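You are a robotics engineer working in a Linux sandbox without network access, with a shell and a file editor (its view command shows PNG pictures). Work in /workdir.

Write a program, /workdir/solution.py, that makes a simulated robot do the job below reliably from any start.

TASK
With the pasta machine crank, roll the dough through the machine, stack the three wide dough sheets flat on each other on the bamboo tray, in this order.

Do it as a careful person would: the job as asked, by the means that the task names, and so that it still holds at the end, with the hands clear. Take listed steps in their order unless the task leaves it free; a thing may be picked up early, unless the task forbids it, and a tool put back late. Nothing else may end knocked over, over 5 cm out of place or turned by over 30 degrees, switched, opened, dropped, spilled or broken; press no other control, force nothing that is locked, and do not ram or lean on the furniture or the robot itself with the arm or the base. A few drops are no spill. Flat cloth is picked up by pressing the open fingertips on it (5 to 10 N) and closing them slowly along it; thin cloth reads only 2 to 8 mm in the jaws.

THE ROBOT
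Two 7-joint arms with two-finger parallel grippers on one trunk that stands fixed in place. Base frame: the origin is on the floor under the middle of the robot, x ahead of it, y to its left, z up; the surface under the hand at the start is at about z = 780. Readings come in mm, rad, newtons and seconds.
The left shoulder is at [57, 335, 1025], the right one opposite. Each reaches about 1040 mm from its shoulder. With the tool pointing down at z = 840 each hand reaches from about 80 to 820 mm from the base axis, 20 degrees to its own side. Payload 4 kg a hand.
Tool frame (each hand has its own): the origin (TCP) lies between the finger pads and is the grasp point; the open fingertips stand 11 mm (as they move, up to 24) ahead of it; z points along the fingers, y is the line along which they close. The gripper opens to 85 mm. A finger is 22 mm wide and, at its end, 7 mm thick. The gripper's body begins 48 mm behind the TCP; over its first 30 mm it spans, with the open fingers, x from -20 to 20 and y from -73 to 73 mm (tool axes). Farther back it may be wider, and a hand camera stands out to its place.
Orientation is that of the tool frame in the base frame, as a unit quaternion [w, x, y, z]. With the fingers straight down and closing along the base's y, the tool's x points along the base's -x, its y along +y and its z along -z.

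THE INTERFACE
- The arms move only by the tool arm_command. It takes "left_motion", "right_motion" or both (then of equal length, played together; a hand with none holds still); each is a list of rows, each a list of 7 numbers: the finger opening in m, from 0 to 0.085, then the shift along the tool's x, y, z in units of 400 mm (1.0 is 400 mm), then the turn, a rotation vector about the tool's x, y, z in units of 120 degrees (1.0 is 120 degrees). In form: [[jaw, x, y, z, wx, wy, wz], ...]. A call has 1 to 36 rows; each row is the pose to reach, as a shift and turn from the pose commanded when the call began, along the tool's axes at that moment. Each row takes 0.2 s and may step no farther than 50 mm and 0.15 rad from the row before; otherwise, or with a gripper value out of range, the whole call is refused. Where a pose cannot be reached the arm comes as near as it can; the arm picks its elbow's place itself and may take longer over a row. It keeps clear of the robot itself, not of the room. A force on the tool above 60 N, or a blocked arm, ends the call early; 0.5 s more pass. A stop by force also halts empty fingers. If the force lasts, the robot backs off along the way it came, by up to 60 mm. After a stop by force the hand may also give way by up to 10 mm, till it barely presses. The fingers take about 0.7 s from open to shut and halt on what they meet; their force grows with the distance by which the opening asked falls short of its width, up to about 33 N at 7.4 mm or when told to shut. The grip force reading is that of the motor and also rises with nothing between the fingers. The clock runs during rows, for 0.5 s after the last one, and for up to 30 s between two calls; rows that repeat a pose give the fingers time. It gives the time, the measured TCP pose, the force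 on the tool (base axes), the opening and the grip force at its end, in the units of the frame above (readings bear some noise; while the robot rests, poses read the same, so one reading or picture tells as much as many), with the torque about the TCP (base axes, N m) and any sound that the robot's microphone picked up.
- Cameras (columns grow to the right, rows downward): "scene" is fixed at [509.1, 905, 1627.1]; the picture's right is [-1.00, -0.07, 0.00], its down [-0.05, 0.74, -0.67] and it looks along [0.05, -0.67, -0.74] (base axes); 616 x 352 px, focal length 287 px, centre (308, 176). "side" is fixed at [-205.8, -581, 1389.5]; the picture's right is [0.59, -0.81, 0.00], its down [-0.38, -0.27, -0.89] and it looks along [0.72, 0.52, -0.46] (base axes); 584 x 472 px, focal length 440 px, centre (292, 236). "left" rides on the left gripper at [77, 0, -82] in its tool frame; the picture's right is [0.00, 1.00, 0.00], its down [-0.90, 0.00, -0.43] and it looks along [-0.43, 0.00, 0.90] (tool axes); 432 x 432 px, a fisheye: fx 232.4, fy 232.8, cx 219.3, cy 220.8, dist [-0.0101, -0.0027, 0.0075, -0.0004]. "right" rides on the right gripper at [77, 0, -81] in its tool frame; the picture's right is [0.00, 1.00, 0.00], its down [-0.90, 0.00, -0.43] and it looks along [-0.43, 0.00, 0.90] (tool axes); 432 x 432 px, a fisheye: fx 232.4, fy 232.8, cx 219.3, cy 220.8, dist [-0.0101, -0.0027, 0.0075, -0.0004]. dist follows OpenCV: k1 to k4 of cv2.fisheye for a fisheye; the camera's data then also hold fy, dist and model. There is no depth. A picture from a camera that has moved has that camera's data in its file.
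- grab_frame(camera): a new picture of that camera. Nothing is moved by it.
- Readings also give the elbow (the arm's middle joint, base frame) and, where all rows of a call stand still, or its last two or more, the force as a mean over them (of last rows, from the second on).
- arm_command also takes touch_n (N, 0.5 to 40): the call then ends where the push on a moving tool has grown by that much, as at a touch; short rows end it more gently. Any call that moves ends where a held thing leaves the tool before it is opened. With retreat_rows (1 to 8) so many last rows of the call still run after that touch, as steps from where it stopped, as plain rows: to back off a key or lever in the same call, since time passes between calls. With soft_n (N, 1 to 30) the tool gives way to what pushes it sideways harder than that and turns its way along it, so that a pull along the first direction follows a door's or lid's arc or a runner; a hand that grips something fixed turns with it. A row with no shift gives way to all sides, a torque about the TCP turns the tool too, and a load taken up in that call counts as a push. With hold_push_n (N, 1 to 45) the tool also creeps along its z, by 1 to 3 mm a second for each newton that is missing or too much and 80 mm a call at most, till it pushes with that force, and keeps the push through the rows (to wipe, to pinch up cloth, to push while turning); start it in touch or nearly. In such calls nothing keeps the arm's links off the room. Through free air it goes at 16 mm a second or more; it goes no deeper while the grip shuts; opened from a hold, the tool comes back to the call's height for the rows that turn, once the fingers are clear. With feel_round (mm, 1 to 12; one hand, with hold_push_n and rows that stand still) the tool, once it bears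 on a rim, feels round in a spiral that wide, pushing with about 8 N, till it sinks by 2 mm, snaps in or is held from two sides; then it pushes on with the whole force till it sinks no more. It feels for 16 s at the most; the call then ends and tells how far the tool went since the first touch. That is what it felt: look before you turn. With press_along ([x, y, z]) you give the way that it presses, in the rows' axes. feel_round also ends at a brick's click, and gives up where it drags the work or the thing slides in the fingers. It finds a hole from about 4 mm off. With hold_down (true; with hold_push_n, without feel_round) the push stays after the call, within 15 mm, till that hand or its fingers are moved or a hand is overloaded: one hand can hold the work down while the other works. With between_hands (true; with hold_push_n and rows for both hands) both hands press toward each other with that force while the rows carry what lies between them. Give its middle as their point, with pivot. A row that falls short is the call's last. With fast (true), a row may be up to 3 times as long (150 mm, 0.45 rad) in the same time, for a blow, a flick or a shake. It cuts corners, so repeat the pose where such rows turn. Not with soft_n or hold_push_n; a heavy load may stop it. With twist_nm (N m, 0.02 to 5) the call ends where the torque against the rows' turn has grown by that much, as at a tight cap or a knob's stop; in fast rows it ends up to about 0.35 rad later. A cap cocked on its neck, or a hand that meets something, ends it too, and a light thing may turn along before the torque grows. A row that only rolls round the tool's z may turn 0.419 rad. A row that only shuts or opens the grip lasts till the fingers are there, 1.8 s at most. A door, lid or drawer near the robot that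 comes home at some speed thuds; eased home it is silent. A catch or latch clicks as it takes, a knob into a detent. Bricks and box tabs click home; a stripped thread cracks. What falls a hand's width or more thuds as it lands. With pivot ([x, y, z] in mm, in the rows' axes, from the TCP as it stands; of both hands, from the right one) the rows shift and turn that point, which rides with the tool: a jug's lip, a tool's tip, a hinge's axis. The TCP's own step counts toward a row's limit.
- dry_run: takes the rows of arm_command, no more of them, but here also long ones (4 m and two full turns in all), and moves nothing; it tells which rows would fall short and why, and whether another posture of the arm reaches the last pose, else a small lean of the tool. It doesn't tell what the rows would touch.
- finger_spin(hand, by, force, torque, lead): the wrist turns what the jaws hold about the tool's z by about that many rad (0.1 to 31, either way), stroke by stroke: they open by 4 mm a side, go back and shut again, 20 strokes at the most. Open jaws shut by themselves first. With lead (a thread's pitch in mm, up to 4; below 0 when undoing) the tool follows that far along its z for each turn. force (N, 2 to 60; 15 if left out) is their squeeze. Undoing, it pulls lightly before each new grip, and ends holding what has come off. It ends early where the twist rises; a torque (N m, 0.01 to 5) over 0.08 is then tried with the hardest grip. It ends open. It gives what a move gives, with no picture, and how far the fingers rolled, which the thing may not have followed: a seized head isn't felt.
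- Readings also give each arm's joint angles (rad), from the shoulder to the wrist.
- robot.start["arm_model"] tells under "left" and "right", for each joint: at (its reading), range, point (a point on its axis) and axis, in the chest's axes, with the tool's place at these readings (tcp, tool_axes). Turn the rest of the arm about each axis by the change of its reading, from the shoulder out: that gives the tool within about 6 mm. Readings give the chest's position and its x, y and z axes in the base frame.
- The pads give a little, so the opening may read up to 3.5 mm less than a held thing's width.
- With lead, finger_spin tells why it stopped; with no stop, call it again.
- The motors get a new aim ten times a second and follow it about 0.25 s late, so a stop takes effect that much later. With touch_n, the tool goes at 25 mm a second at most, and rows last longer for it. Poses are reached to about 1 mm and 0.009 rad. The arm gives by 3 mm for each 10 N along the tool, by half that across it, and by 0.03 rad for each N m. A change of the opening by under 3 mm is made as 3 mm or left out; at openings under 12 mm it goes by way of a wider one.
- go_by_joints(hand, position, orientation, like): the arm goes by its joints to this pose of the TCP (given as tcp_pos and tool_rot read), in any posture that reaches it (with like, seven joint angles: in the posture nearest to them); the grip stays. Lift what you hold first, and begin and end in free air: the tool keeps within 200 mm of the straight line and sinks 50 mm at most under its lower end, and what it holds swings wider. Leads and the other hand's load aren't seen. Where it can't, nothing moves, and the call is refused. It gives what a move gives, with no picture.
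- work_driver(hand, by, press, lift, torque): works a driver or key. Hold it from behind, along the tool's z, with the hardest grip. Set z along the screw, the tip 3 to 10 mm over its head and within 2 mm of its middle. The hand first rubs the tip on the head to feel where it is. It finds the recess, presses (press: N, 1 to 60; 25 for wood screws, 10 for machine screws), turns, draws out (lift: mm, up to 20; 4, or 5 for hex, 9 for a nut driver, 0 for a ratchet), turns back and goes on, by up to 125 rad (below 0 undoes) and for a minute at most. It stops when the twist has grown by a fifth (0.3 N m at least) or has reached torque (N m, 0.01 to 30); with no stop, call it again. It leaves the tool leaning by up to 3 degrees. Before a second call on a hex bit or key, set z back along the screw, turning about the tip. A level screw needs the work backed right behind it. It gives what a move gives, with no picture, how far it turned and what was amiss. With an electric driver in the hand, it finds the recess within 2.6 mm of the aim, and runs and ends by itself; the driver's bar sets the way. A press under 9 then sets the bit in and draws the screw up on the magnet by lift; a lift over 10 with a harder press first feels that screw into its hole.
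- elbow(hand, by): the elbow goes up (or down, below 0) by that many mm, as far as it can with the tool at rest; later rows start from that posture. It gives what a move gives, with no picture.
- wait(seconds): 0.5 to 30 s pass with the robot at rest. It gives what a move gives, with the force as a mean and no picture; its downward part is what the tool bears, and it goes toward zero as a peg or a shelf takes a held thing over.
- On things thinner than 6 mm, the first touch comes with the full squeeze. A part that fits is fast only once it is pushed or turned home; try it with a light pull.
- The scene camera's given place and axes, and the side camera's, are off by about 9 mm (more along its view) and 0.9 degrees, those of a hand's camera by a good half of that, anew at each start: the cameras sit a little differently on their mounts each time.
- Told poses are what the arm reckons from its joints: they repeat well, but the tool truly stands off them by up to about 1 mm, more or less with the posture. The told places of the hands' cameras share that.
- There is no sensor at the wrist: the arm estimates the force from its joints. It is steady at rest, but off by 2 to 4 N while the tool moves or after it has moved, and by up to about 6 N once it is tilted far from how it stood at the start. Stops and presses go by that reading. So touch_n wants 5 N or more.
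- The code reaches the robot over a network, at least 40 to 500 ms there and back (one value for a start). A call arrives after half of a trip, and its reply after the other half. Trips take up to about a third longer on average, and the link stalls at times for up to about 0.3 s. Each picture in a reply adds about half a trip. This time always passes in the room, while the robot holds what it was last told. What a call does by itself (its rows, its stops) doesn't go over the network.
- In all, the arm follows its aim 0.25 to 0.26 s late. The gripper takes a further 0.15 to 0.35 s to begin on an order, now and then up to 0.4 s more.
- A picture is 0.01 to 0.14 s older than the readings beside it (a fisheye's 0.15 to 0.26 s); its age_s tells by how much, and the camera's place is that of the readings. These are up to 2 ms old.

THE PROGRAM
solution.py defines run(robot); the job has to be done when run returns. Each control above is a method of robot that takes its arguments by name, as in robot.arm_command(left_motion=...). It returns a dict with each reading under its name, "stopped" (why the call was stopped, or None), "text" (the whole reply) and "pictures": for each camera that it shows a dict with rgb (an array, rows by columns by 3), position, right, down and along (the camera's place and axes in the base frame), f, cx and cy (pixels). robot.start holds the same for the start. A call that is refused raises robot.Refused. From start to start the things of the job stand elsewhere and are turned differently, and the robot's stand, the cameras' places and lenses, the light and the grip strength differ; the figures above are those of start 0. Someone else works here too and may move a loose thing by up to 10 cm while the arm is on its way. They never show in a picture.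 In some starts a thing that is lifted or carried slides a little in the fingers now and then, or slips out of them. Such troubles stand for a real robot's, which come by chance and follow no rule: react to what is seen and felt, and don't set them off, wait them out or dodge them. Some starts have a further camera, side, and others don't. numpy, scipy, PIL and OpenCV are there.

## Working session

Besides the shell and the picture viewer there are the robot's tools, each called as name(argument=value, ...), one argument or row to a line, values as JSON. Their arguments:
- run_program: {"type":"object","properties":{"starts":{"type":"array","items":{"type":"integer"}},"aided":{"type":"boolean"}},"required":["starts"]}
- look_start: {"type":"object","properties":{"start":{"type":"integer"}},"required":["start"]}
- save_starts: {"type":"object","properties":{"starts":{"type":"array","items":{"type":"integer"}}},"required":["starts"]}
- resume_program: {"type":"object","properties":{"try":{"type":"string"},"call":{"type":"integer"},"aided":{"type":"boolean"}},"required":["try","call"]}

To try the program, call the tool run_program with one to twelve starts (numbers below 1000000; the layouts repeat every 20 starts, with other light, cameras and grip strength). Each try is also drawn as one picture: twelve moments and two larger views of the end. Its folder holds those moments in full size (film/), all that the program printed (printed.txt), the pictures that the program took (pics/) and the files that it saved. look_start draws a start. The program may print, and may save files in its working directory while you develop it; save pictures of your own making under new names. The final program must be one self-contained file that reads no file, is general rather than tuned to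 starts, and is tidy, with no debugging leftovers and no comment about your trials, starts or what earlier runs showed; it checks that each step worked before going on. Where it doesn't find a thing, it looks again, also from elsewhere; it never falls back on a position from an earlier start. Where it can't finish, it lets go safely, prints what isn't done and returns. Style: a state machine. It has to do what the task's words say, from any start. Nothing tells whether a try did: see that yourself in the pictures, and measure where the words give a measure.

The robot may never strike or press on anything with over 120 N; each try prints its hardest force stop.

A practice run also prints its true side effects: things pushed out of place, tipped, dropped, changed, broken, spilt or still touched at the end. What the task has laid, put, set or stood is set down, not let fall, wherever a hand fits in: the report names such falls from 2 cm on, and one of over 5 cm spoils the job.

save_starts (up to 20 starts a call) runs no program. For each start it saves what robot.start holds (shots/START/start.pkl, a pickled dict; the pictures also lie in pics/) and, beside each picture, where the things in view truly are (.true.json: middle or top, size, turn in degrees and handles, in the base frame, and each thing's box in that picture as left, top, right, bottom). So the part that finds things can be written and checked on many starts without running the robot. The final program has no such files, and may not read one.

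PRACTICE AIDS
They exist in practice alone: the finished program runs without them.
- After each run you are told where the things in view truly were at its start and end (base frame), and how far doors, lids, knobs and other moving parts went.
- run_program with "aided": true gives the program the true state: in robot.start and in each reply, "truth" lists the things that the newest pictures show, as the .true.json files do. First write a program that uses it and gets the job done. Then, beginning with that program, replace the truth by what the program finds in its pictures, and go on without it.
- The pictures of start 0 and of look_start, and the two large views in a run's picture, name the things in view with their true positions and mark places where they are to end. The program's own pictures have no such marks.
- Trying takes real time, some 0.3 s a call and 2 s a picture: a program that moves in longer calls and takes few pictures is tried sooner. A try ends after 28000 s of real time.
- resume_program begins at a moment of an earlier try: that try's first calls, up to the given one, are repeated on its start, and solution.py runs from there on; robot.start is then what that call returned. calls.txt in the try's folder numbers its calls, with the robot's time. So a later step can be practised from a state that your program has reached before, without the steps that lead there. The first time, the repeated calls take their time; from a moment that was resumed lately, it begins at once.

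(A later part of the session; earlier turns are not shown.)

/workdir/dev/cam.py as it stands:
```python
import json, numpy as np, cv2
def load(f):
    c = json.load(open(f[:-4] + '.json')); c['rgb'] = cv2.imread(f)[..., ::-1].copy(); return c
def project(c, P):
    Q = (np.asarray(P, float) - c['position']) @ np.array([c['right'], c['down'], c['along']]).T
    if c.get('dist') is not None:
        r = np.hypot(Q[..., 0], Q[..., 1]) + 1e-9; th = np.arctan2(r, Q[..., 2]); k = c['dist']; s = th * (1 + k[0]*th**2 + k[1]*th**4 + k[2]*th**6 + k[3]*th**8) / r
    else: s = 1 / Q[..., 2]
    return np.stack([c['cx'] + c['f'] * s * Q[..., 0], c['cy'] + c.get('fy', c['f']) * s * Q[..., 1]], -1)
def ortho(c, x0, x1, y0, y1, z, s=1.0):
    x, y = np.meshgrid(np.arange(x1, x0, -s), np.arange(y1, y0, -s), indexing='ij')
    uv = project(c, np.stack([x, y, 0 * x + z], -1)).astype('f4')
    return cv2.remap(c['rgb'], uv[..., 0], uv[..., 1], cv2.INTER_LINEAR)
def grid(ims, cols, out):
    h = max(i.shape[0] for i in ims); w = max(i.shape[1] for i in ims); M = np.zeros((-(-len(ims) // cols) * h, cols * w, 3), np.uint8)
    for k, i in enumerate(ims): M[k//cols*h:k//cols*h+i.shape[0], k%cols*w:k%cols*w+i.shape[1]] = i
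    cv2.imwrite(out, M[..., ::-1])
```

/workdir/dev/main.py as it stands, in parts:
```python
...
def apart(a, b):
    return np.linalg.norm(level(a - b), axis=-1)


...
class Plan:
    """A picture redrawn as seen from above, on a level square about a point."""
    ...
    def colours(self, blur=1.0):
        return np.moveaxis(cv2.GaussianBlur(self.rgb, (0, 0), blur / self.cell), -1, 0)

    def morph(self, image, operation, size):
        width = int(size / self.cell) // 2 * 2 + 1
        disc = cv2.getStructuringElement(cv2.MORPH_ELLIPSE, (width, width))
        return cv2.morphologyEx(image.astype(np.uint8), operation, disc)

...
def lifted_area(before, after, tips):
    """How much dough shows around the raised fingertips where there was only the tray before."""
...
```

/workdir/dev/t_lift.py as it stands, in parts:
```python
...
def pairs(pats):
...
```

```bash
cd /workdir; ls runs | tail -30; cat dev/seq.py; cat dev/res2.py | head -60
```

```text
060_start177
060_start178
060_start179
060_start181
060_start183
060_start185
060_start189
060_start190
060_start192
060_start193
060_start195
061_start101
061_start145
061_start172
062_start112
063_start145
063_start169
063_start172
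064_start200
064_start202
064_start203
064_start204
064_start205
064_start206
064_start207
064_start208
064_start209
064_start211
064_start214
064_start215
import sys,glob,numpy as np,cv2; sys.path.insert(0,'dev')
from cam import load,grid
# usage: seq.py RUN first last [scale] [cols]
d=sys.argv[1]; a,b=int(sys.argv[2]),int(sys.argv[3]); sc=float(sys.argv[4]) if len(sys.argv)>4 else 0.6; cols=int(sys.argv[5]) if len(sys.argv)>5 else 6
ims=[]
for f in sorted(glob.glob(f'runs/{d}/pics/*.png')):
    n=f.split('/')[-1]
    if a<=int(n.split('_')[0])<=b and ('left' in n or 'right' in n):
        im=cv2.resize(load(f)['rgb'],None,fx=sc,fy=sc,interpolation=cv2.INTER_AREA); cv2.putText(im,n[:-4],(3,12),0,0.45,(255,255,255),1); ims.append(im)
grid(ims,cols,'/tmp/a.png')

# ---- dev: resume just after lay()
def resumed(robot, stacked, view):
    import json
    j = Job(robot); j.stacked = stacked; j.rolled = True; j.delivered = True
    j.way = unit(level(j.left.aim.axes[:, 0])); j.spot = np.zeros(3)
    j.spot = at_height(j.left.tips - j.on_stack(-20, 150, 210), TRAY_FLOOR)
    j.fold = np.array([760, -300, 780.]); j.right.aim = j.right.aim._replace(jaw=20)
    c = json.load(open(view + '.json')); c['rgb'] = cv2.imread(view + '.png')[..., ::-1].copy()
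    j.tray_view = {k: (np.array(v) if isinstance(v, list) else v) for k, v in c.items()}
    return j
def run(robot):
    t = robot.start['time']
    stacked, view = ((2, '041_start135/pics/174_left') if abs(t - 349.1) < 1 else (0, '041_start145/pics/159_left') if abs(t - 303.4) < 1 else (2, VIEW101))
    j = resumed(robot, stacked, '/workdir/runs/' + view)
    state = FIRST(j)
    while state and state.__name__ not in ('find_sheet', 'stand_clear'):
        print(state.__name__, end=' '); state = state()
    T = j.left.robot.grab_frame(camera='left').get('truth'); T = T if isinstance(T, list) else T['things']
    s = max((k for k in T if k['name'] == 'dough sheet' and k['centre'][1] > 100), key=lambda k: k['centre'][2])
    print('top', s['top_z'] - 790, ((np.array(s['corners']) - j.spot) @ np.array([j.way, np.cross(Z, j.way)]).T).astype(int).tolist(), j.faults)
    raise SystemExit('probe only')
```

```bash
cd /workdir && d=$(ls -d runs/064_start203*); ls $d; ls $d/pics | grep png | tail -30; cat $d/printed.txt; tail -60 $d/calls.txt | cut -c1-220
```

```text
calls.txt
film
film.png
pics
printed.txt
solution.py
000_left.png
000_right.png
000_scene.png
000_side.png
001_right.png
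005_right.png
007_right.png
010_right.png
012_right.png
015_right.png
093_right.png
094_scene.png
096_left.png
100_right.png
101_left.png
103_left.png
105_right.png
120_left.png
131_left.png
142_left.png
Not done: a sheet clings to the fingers; only 0 of 3 sheets are stacked
Sheet 1 clung to the fingers; its held end may be creased.
58 133.5 s arm_command
59 135.8 s arm_command
60 138.1 s arm_command
61 140.3 s arm_command
62 142.5 s arm_command
63 144.8 s arm_command
64 147.4 s arm_command
65 149.8 s arm_command
66 152.1 s arm_command
67 154.4 s arm_command
68 157.0 s arm_command
69 158.3 s arm_command
70 160.2 s arm_command
71 162.2 s arm_command
72 162.3 s grab_frame
73 162.5 s grab_frame
74 170.4 s go_by_joints
75 170.6 s grab_frame
76 178.3 s go_by_joints
77 179.7 s arm_command
78 179.8 s grab_frame
79 180.1 s grab_frame
80 182.7 s arm_command
81 182.8 s grab_frame
82 184.5 s arm_command
83 184.6 s grab_frame
84 186.2 s arm_command
85 187.3 s arm_command
86 189.2 s arm_command
87 192.5 s arm_command
88 193.5 s arm_command
89 194.8 s arm_command
90 196.2 s arm_command
91 199.1 s arm_command
92 205.6 s arm_command
93 209.5 s arm_command
94 210.9 s arm_command
95 213.4 s arm_command
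96 213.5 s grab_frame
97 216.6 s arm_command
98 219.5 s arm_command
99 221.1 s arm_command
100 223.5 s arm_command
101 224.4 s arm_command
102 230.2 s arm_command
103 232.6 s arm_command
104 235.2 s arm_command
105 235.4 s grab_frame
106 238.5 s arm_command
107 241.3 s arm_command
108 242.7 s arm_command
109 245.1 s arm_command
110 246.0 s arm_command
111 252.0 s arm_command
112 254.4 s arm_command
113 257.0 s arm_command
114 257.2 s grab_frame
115 260.1 s arm_command
116 260.9 s arm_command
117 262.8 s arm_command
```

```bash
cd /workdir && python3 dev/seq.py 064_start203 100 150 0.9 3
```

```text
(no output)
```

View /tmp/a.png

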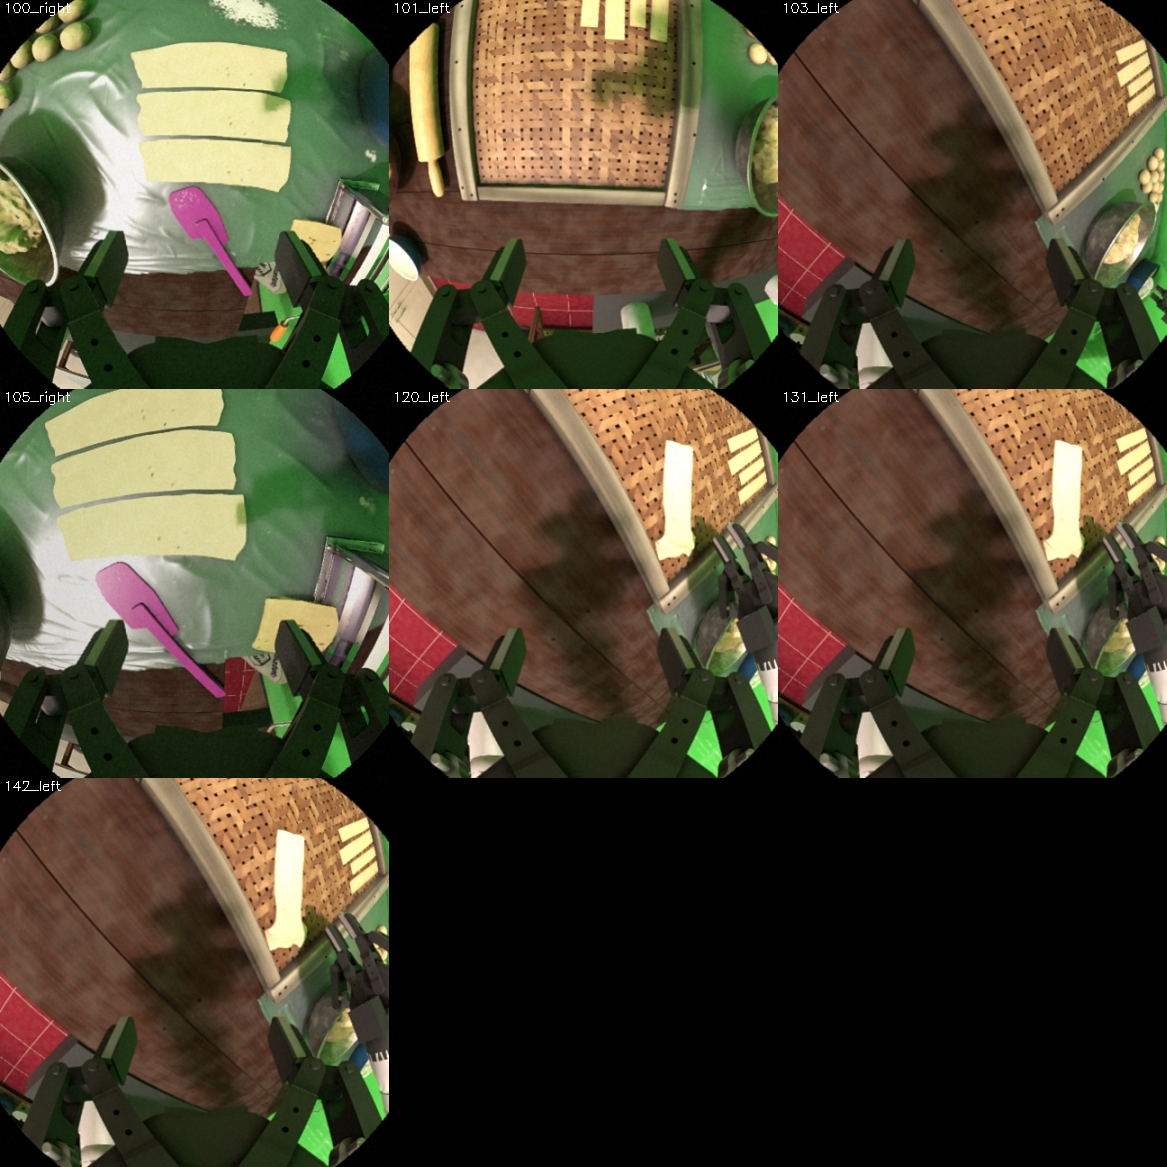

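View /workdir/runs/064_start203/film.png

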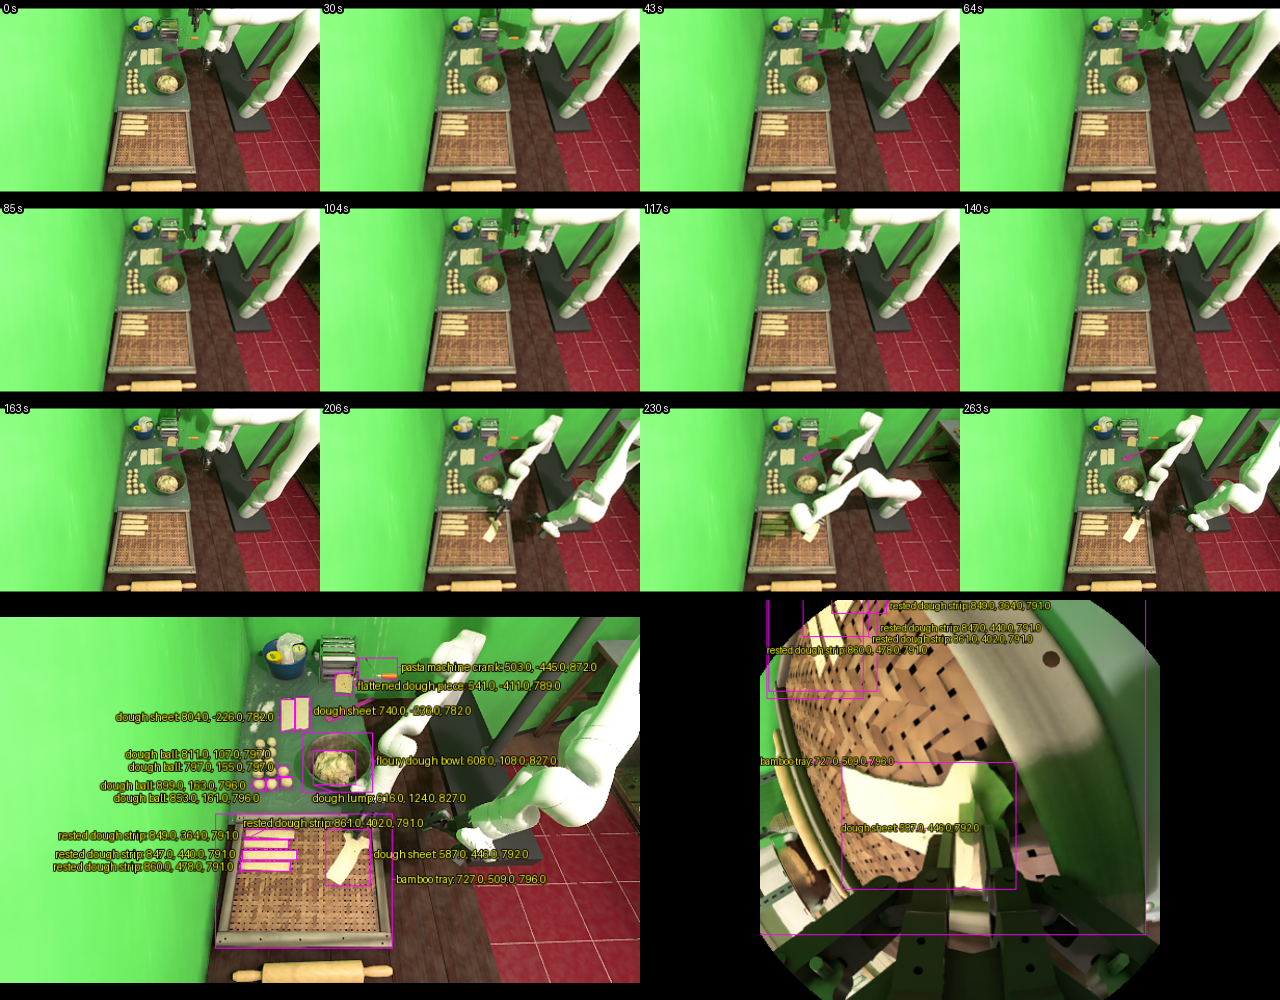

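```bash
cd /workdir; cat dev/t_lift.py; cat dev/cam.py | head -60; cat runs/064_start203/pics/120_left.json; ls runs/064_start203/pics/
```

```text
import sys,glob,json,numpy as np,cv2; sys.path.insert(0,'dev')
from cam import load,grid
from main import *
def L(f):
    c=load(f)
    for k in ('position','right','down','along'): c[k]=np.array(c[k])
    return c
def pairs(pats):
    for d in sorted(sum((glob.glob(f'runs/{a}*') for a in pats),[])):
        before=None
        for f in sorted(glob.glob(d+'/pics/*_left.png')):
            c=L(f)
            if abs(c['right'][2]-0.342)>0.03: before=None; continue
            if before is None: before=c; continue
            y=c['right']; z=-0.43*c['down']+0.90*c['along']; z=unit(z); x=np.cross(y,z)
            tcp=c['position']-77*x+82*z; tips=tcp+11*z
            way=unit(level(x))
            yield f,before,c,tips+60*way-63*Z-210*np.cross(Z,way),way
if __name__=='__main__':
    R=[(lifted_area(b,c,t),f,c,t) for f,b,c,t,w in pairs(sys.argv[1:])]
    R.sort(key=lambda r:-r[0]); print(len(R),[(r[0],r[1][5:17],r[1][-12:-9]) for r in R if r[0]>0])
    ims=[]
    for a,f,c,t in R[:16]:
        im=Plan(c,t,45,0.5).rgb.astype('u1').copy(); cv2.circle(im,(90,90),60,(255,0,0)); cv2.putText(im,f'{a} {f[14:17]}/{f[-12:-9]}',(3,12),0,.45,(255,255,255),1); ims.append(im)
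    grid(ims,8,'/tmp/a.png')
import json, numpy as np, cv2
def load(f):
    c = json.load(open(f[:-4] + '.json')); c['rgb'] = cv2.imread(f)[..., ::-1].copy(); return c
def project(c, P):
    Q = (np.asarray(P, float) - c['position']) @ np.array([c['right'], c['down'], c['along']]).T
    if c.get('dist') is not None:
        r = np.hypot(Q[..., 0], Q[..., 1]) + 1e-9; th = np.arctan2(r, Q[..., 2]); k = c['dist']; s = th * (1 + k[0]*th**2 + k[1]*th**4 + k[2]*th**6 + k[3]*th**8) / r
    else: s = 1 / Q[..., 2]
    return np.stack([c['cx'] + c['f'] * s * Q[..., 0], c['cy'] + c.get('fy', c['f']) * s * Q[..., 1]], -1)
def ortho(c, x0, x1, y0, y1, z, s=1.0):
    x, y = np.meshgrid(np.arange(x1, x0, -s), np.arange(y1, y0, -s), indexing='ij')
    uv = project(c, np.stack([x, y, 0 * x + z], -1)).astype('f4')
    return cv2.remap(c['rgb'], uv[..., 0], uv[..., 1], cv2.INTER_LINEAR)
def grid(ims, cols, out):
    h = max(i.shape[0] for i in ims); w = max(i.shape[1] for i in ims); M = np.zeros((-(-len(ims) // cols) * h, cols * w, 3), np.uint8)
    for k, i in enumerate(ims): M[k//cols*h:k//cols*h+i.shape[0], k%cols*w:k%cols*w+i.shape[1]] = i
    cv2.imwrite(out, M[..., ::-1])
{"position": [398.9, 584.1, 1026.0], "right": [0.7704, -0.5349, 0.347], "down": [-0.6376, -0.6545, 0.4065], "along": [0.0097, -0.5344, -0.8452], "f": 232.4, "cx": 219.3, "cy": 220.8, "fy": 232.8, "dist": [-0.0101, -0.0027, 0.0075, -0.0004], "model": "fisheye", "age_s": 0.24}000_left.json
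000_left.png
000_right.json
000_right.png
000_scene.json
000_scene.png
000_side.json
000_side.png
001_right.json
001_right.png
005_right.json
005_right.png
007_right.json
007_right.png
010_right.json
010_right.png
012_right.json
012_right.png
015_right.json
015_right.png
093_right.json
093_right.png
094_scene.json
094_scene.png
096_left.json
096_left.png
100_right.json
100_right.png
101_left.json
101_left.png
103_left.json
103_left.png
105_right.json
105_right.png
120_left.json
120_left.png
131_left.json
131_left.png
142_left.json
142_left.png
```

```bash
cd /workdir && cat > dev/t_lift2.py <<'E'
import sys; sys.path.insert(0,'dev')
from t_lift import *
ims=[]
for f,b,c,t,w in pairs(sys.argv[1:]):
    old,new=(Plan(p,t,90) for p in (b,c))
    red,green,blue=new.colours(1.5); backdrop=old.colours(1.5)[1]+1
    exposure=np.median((green/backdrop)[backdrop>=np.median(backdrop)])
    pale=(np.minimum(red,green)>blue+12)&(green>np.maximum(100,exposure*backdrop+25))
    m=new.morph(pale&(apart(new.points,t)<34),cv2.MORPH_OPEN,5)
    print(f,exposure,m.sum(),t.round())
    a=old.rgb.astype('u1').copy(); n=new.rgb.astype('u1').copy(); k=n.copy(); k[m>0]=(255,0,0); cv2.circle(k,(90,90),34,(0,0,255))
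    ims+=[cv2.resize(i,None,fx=2,fy=2) for i in (a,n,k)]
grid(ims[:9],3,'/tmp/a.png')
E
python3 dev/t_lift2.py 064_start203
```

```text
runs/064_start203/pics/120_left.png 1.085536 183 [588. 432. 876.]
runs/064_start203/pics/131_left.png 1.0645268 156 [588. 431. 876.]
runs/064_start203/pics/142_left.png 1.064198 116 [588. 432. 876.]
```

View /tmp/a.png

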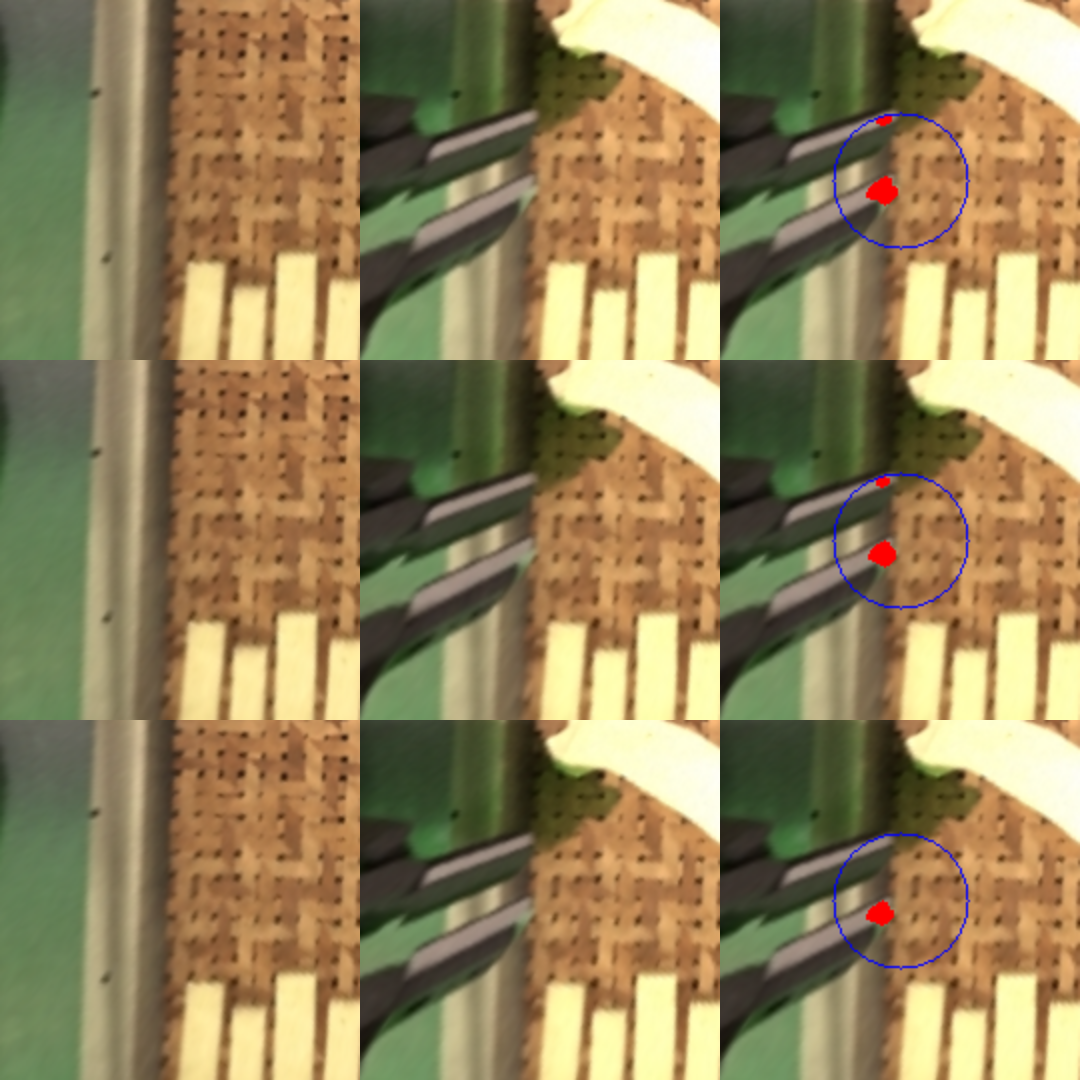

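```bash
cd /workdir && cat > dev/t_lift3.py <<'E'
import sys,pickle; sys.path.insert(0,'dev')
from t_lift import *
P=list(pairs(['03','04','05','06']))
pickle.dump(P,open('/tmp/pairs.pkl','wb'))
R=[(lifted_area(b,c,t),f,c,t) for f,b,c,t,w in P]
R.sort(key=lambda r:-r[0]); print(len(R),[(r[0],r[1][5:17],r[1][-12:-9]) for r in R if r[0]>0])
ims=[]
for a,f,c,t in R[:42]:
    im=cv2.resize(Plan(c,t,90,1).rgb.astype('u1'),None,fx=1,fy=1).copy(); cv2.circle(im,(90,90),34,(255,0,0)); cv2.putText(im,f'{a} {f[5:8]}:{f[14:17]}/{f[-12:-9]}',(3,12),0,.45,(255,255,255),1); ims.append(im)
grid(ims,7,'/tmp/a.png')
E
python3 dev/t_lift3.py
```

```text
415 [(1573, '045_start172', '165'), (1435, '045_start172', '185'), (1368, '045_start172', '175'), (1368, '055_start135', '112'), (1355, '041_start145', '170'), (1331, '036_start62/', '059'), (1243, '036_start62/', '071'), (1227, '055_start135', '123'), (1213, '045_start169', '123'), (1083, '041_start133', '182'), (887, '041_start135', '194'), (874, '060_start195', '148'), (868, '036_start62/', '047'), (867, '041_start145', '180'), (852, '055_start145', '112'), (797, '037_start101', '192'), (793, '055_start169', '112'), (686, '045_start168', '180'), (598, '041_start135', '184'), (510, '061_start101', '131'), (507, '060_start176', '149'), (465, '036_start62/', '082'), (448, '042_start135', '196'), (440, '064_start202', '191'), (416, '064_start214', '121'), (375, '040_start125', '087'), (370, '060_start176', '118'), (357, '060_start192', '149'), (299, '045_start162', '118'), (285, '045_start169', '202'), (280, '037_start101', '202'), (255, '060_start181', '149'), (227, '048_start135', '187'), (196, '060_start176', '191'), (183, '064_start203', '120'), (156, '064_start203', '131'), (149, '041_start138', '185'), (116, '064_start203', '142'), (111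, '060_start195', '194'), (80, '064_start204', '121'), (79, '064_start204', '194'), (76, '045_start175', '179'), (71, '041_start136', '184'), (68, '045_start175', '199'), (68, '064_start205', '129'), (64, '045_start175', '189'), (62, '045_start175', '169'), (59, '041_start133', '122'), (59, '041_start149', '122'), (58, '041_start130', '163'), (53, '041_start130', '127'), (45, '060_start189', '194'), (44, '040_start129', '124'), (44, '041_start145', '250'), (44, '060_start177', '151'), (43, '060_start193', '192'), (40, '060_start185', '153'), (39, '060_start185', '195'), (38, '055_start145', '047'), (37, '060_start193', '151'), (35, '060_start177', '192'), (34, '063_start172', '080'), (33, '037_start110', '195'), (29, '037_start103', '200'), (29, '045_start169', '163'), (27, '060_start179', '192'), (24, '061_start172', '083'), (22, '041_start137', '204'), (22, '041_start149', '158'), (22, '055_start145', '081'), (22, '055_start145', '123'), (22, '060_start178', '196'), (22, '063_start145', '149'), (17, '037_start111', '184'), (17, '041_start133', '186'), (17, '041_start149', '190'), (17, '055_start172', '111'), (17, '060_start189', '123'), (17, '060_start193', '173'), (17, '060_start193', '176'), (17, '061_start172', '136'), (17, '064_start205', '160')]
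```

View /tmp/a.png

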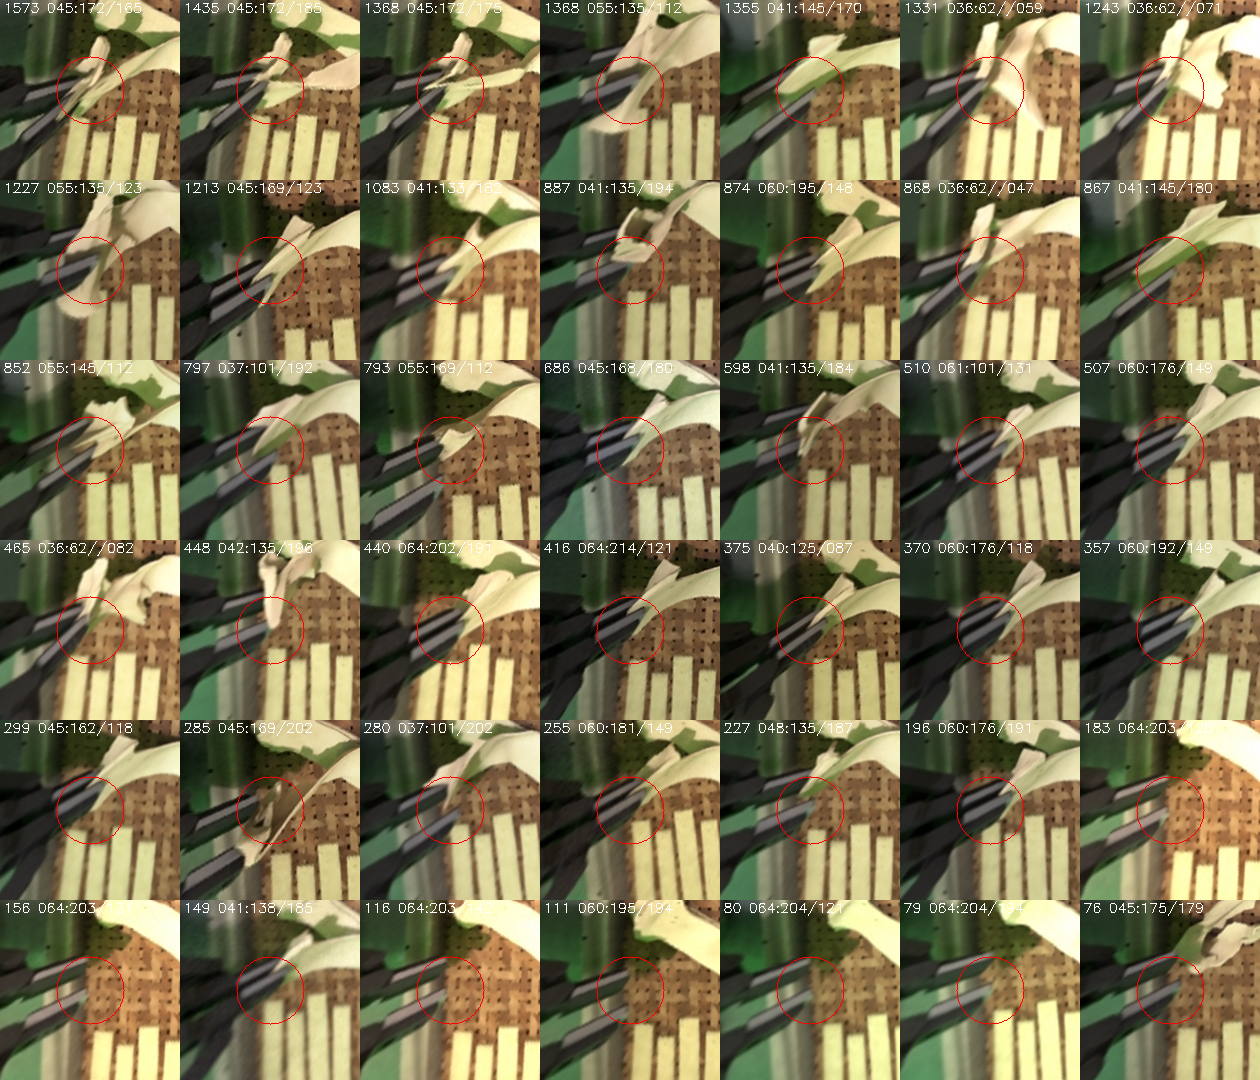

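```bash
cd /workdir && cat > dev/t_lift4.py <<'E'
import sys,pickle; sys.path.insert(0,'dev')
from t_lift import *
P=pickle.load(open('/tmp/pairs.pkl','rb'))
D=[]
for f,b,c,t,w in P:
    old,new=(Plan(p,t,90) for p in (b,c))
    red,green,blue=new.colours(1.5); r0,g0,b0=old.colours(1.5); backdrop=g0+1
    exposure=np.median((green/backdrop)[backdrop>=np.median(backdrop)])
    weave=((r0-g0)/(r0+g0+20)>0.07)&(r0>70)
    a=lifted_area(b,c,t)
    pos=(a>190) or ('041_start138' in f and '185' in f)
    D.append((f,new,red,green,blue,exposure*backdrop,exposure*np.median(g0[weave]) if weave.any() else 0,weave.mean(),apart(new.points,t),pos,exposure*np.median(g0),c,t))
print('weave share',np.percentile([d[7] for d in D],[0,5,50]),'weave green',np.percentile([d[6] for d in D],[0,5,50,95,100]), 'median',np.percentile([d[10] for d in D],[0,5,50,95,100]))
def area(d,k,R,mode):
    f,new,red,green,blue,back,wg,_,dist,pos,med=d[:11]
    ref=wg if mode==0 else med
    pale=(np.minimum(red,green)>blue+12)&(green>np.maximum(k*ref,back+25))
    return int(new.morph(pale&(dist<R),cv2.MORPH_OPEN,5).sum())
nm=lambda f:f[5:8]+':'+f[14:17]+'/'+f[-12:-9]
for mode in (0,1):
  for R in (34,42,50):
    for k in (1.0,1.15,1.3,1.45):
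        A=[(area(d,k,R,mode),d[9],nm(d[0])) for d in D if '045_start175' not in d[0]]
        p=sorted((a,n) for a,l,n in A if l); n=sorted(((a,n) for a,l,n in A if not l),reverse=True)
        print(mode,R,k,'pos',p[:3],'neg',n[:3],'175',[area(d,k,R,mode) for d in D if '045_start175' in d[0]])
E
python3 dev/t_lift4.py
```

```text
weave share [0.20984568 0.27460802 0.35682099] weave green [ 77.07476807  82.3853096   98.55688477 123.79263535 140.41062927] median [ 84.7756424   92.08071289 110.48458862 138.86269379 154.6428833 ]
0 34 1.0 pos [(149, '041:138/185'), (196, '060:176/191'), (227, '048:135/187')] neg [(129, '064:203/120'), (112, '060:195/194'), (108, '064:203/131')] 175 [0, 0, 62, 76, 64, 68]
0 34 1.15 pos [(143, '041:138/185'), (196, '060:176/191'), (227, '048:135/187')] neg [(71, '064:203/120'), (54, '064:204/194'), (53, '064:203/131')] 175 [0, 0, 62, 76, 64, 66]
0 34 1.3 pos [(131, '041:138/185'), (147, '048:135/187'), (189, '060:176/191')] neg [(22, '060:178/196'), (0, '064:215/193'), (0, '064:215/177')] 175 [0, 0, 56, 74, 52, 57]
0 34 1.45 pos [(88, '048:135/187'), (101, '041:138/185'), (137, '060:181/149')] neg [(17, '060:178/196'), (0, '064:215/193'), (0, '064:215/177')] 175 [0, 0, 40, 58, 46, 45]
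0 42 1.0 pos [(385, '060:176/191'), (399, '041:138/185'), (410, '048:135/187')] neg [(129, '064:203/120'), (112, '060:195/194'), (108, '064:203/131')] 175 [0, 0, 187, 207, 195, 204]
0 42 1.15 pos [(385, '060:176/191'), (393, '041:138/185'), (410, '048:135/187')] neg [(95, '045:163/190'), (71, '064:203/120'), (57, '064:206/151')] 175 [0, 0, 185, 207, 193, 200]
0 42 1.3 pos [(319, '048:135/187'), (350, '060:181/149'), (374, '041:138/185')] neg [(86, '045:163/190'), (54, '060:178/196'), (52, '064:206/151')] 175 [0, 0, 151, 171, 150, 162]
0 42 1.45 pos [(242, '048:135/187'), (294, '060:181/149'), (319, '045:169/202')] neg [(42, '045:163/190'), (22, '060:178/196'), (0, '064:215/193')] 175 [0, 0, 121, 144, 125, 135]
0 50 1.0 pos [(581, '048:135/187'), (620, '060:176/191'), (621, '060:181/149')] neg [(309, '045:163/190'), (129, '064:203/120'), (112, '060:195/194')] 175 [0, 0, 282, 304, 285, 304]
0 50 1.15 pos [(581, '048:135/187'), (609, '060:181/149'), (620, '060:176/191')] neg [(308, '045:163/190'), (107, '060:178/196'), (94, '060:195/153')] 175 [0, 0, 280, 304, 283, 299]
0 50 1.3 pos [(490, '048:135/187'), (522, '060:181/149'), (613, '060:176/191')] neg [(302, '045:163/190'), (106, '060:178/196'), (58, '060:195/153')] 175 [0, 0, 235, 261, 232, 250]
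0 50 1.45 pos [(413, '048:135/187'), (460, '060:181/149'), (565, '045:169/202')] neg [(256, '045:163/190'), (30, '060:195/153'), (24, '060:193/192')] 175 [0, 0, 198, 228, 197, 217]
1 34 1.0 pos [(143, '041:138/185'), (196, '060:176/191'), (226, '048:135/187')] neg [(97, '064:203/120'), (76, '064:203/131'), (60, '064:203/142')] 175 [0, 0, 62, 76, 64, 68]
1 34 1.15 pos [(124, '048:135/187'), (128, '041:138/185'), (188, '060:181/149')] neg [(22, '060:178/196'), (0, '064:215/193'), (0, '064:215/177')] 175 [0, 0, 56, 74, 52, 59]
1 34 1.3 pos [(55, '048:135/187'), (84, '041:138/185'), (125, '060:181/149')] neg [(0, '064:215/193'), (0, '064:215/177'), (0, '064:215/175')] 175 [0, 0, 40, 60, 46, 55]
1 34 1.45 pos [(0, '048:135/187'), (17, '041:138/185'), (22, '045:169/202')] neg [(0, '064:215/193'), (0, '064:215/177'), (0, '064:215/175')] 175 [0, 0, 22, 40, 29, 37]
1 42 1.0 pos [(385, '060:176/191'), (393, '041:138/185'), (409, '048:135/187')] neg [(97, '064:203/120'), (95, '045:163/190'), (76, '064:203/131')] 175 [0, 0, 187, 207, 195, 202]
1 42 1.15 pos [(289, '048:135/187'), (346, '060:181/149'), (369, '041:138/185')] neg [(78, '045:163/190'), (54, '060:178/196'), (52, '064:206/151')] 175 [0, 0, 157, 175, 159, 168]
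1 42 1.3 pos [(199, '048:135/187'), (287, '060:181/149'), (294, '045:169/202')] neg [(39, '045:163/190'), (17, '060:178/196'), (0, '064:215/193')] 175 [0, 0, 123, 149, 125, 143]
1 42 1.45 pos [(110, '048:135/187'), (134, '045:169/202'), (173, '041:138/185')] neg [(0, '064:215/193'), (0, '064:215/177'), (0, '064:215/175')] 175 [0, 0, 91, 115, 96, 110]
1 50 1.0 pos [(580, '048:135/187'), (609, '060:181/149'), (620, '060:176/191')] neg [(308, '045:163/190'), (107, '060:178/196'), (97, '064:203/120')] 175 [0, 0, 282, 304, 285, 302]
1 50 1.15 pos [(463, '048:135/187'), (517, '060:181/149'), (612, '060:176/191')] neg [(292, '045:163/190'), (91, '060:178/196'), (58, '060:195/153')] 175 [0, 0, 243, 265, 240, 256]
1 50 1.3 pos [(370, '048:135/187'), (451, '060:181/149'), (528, '041:135/184')] neg [(245, '045:163/190'), (30, '060:195/153'), (22, '041:137/141')] 175 [0, 0, 201, 234, 201, 225]
1 50 1.45 pos [(259, '048:135/187'), (296, '041:135/184'), (321, '045:169/202')] neg [(161, '045:163/190'), (0, '064:215/193'), (0, '064:215/177')] 175 [0, 0, 161, 190, 157, 185]
```

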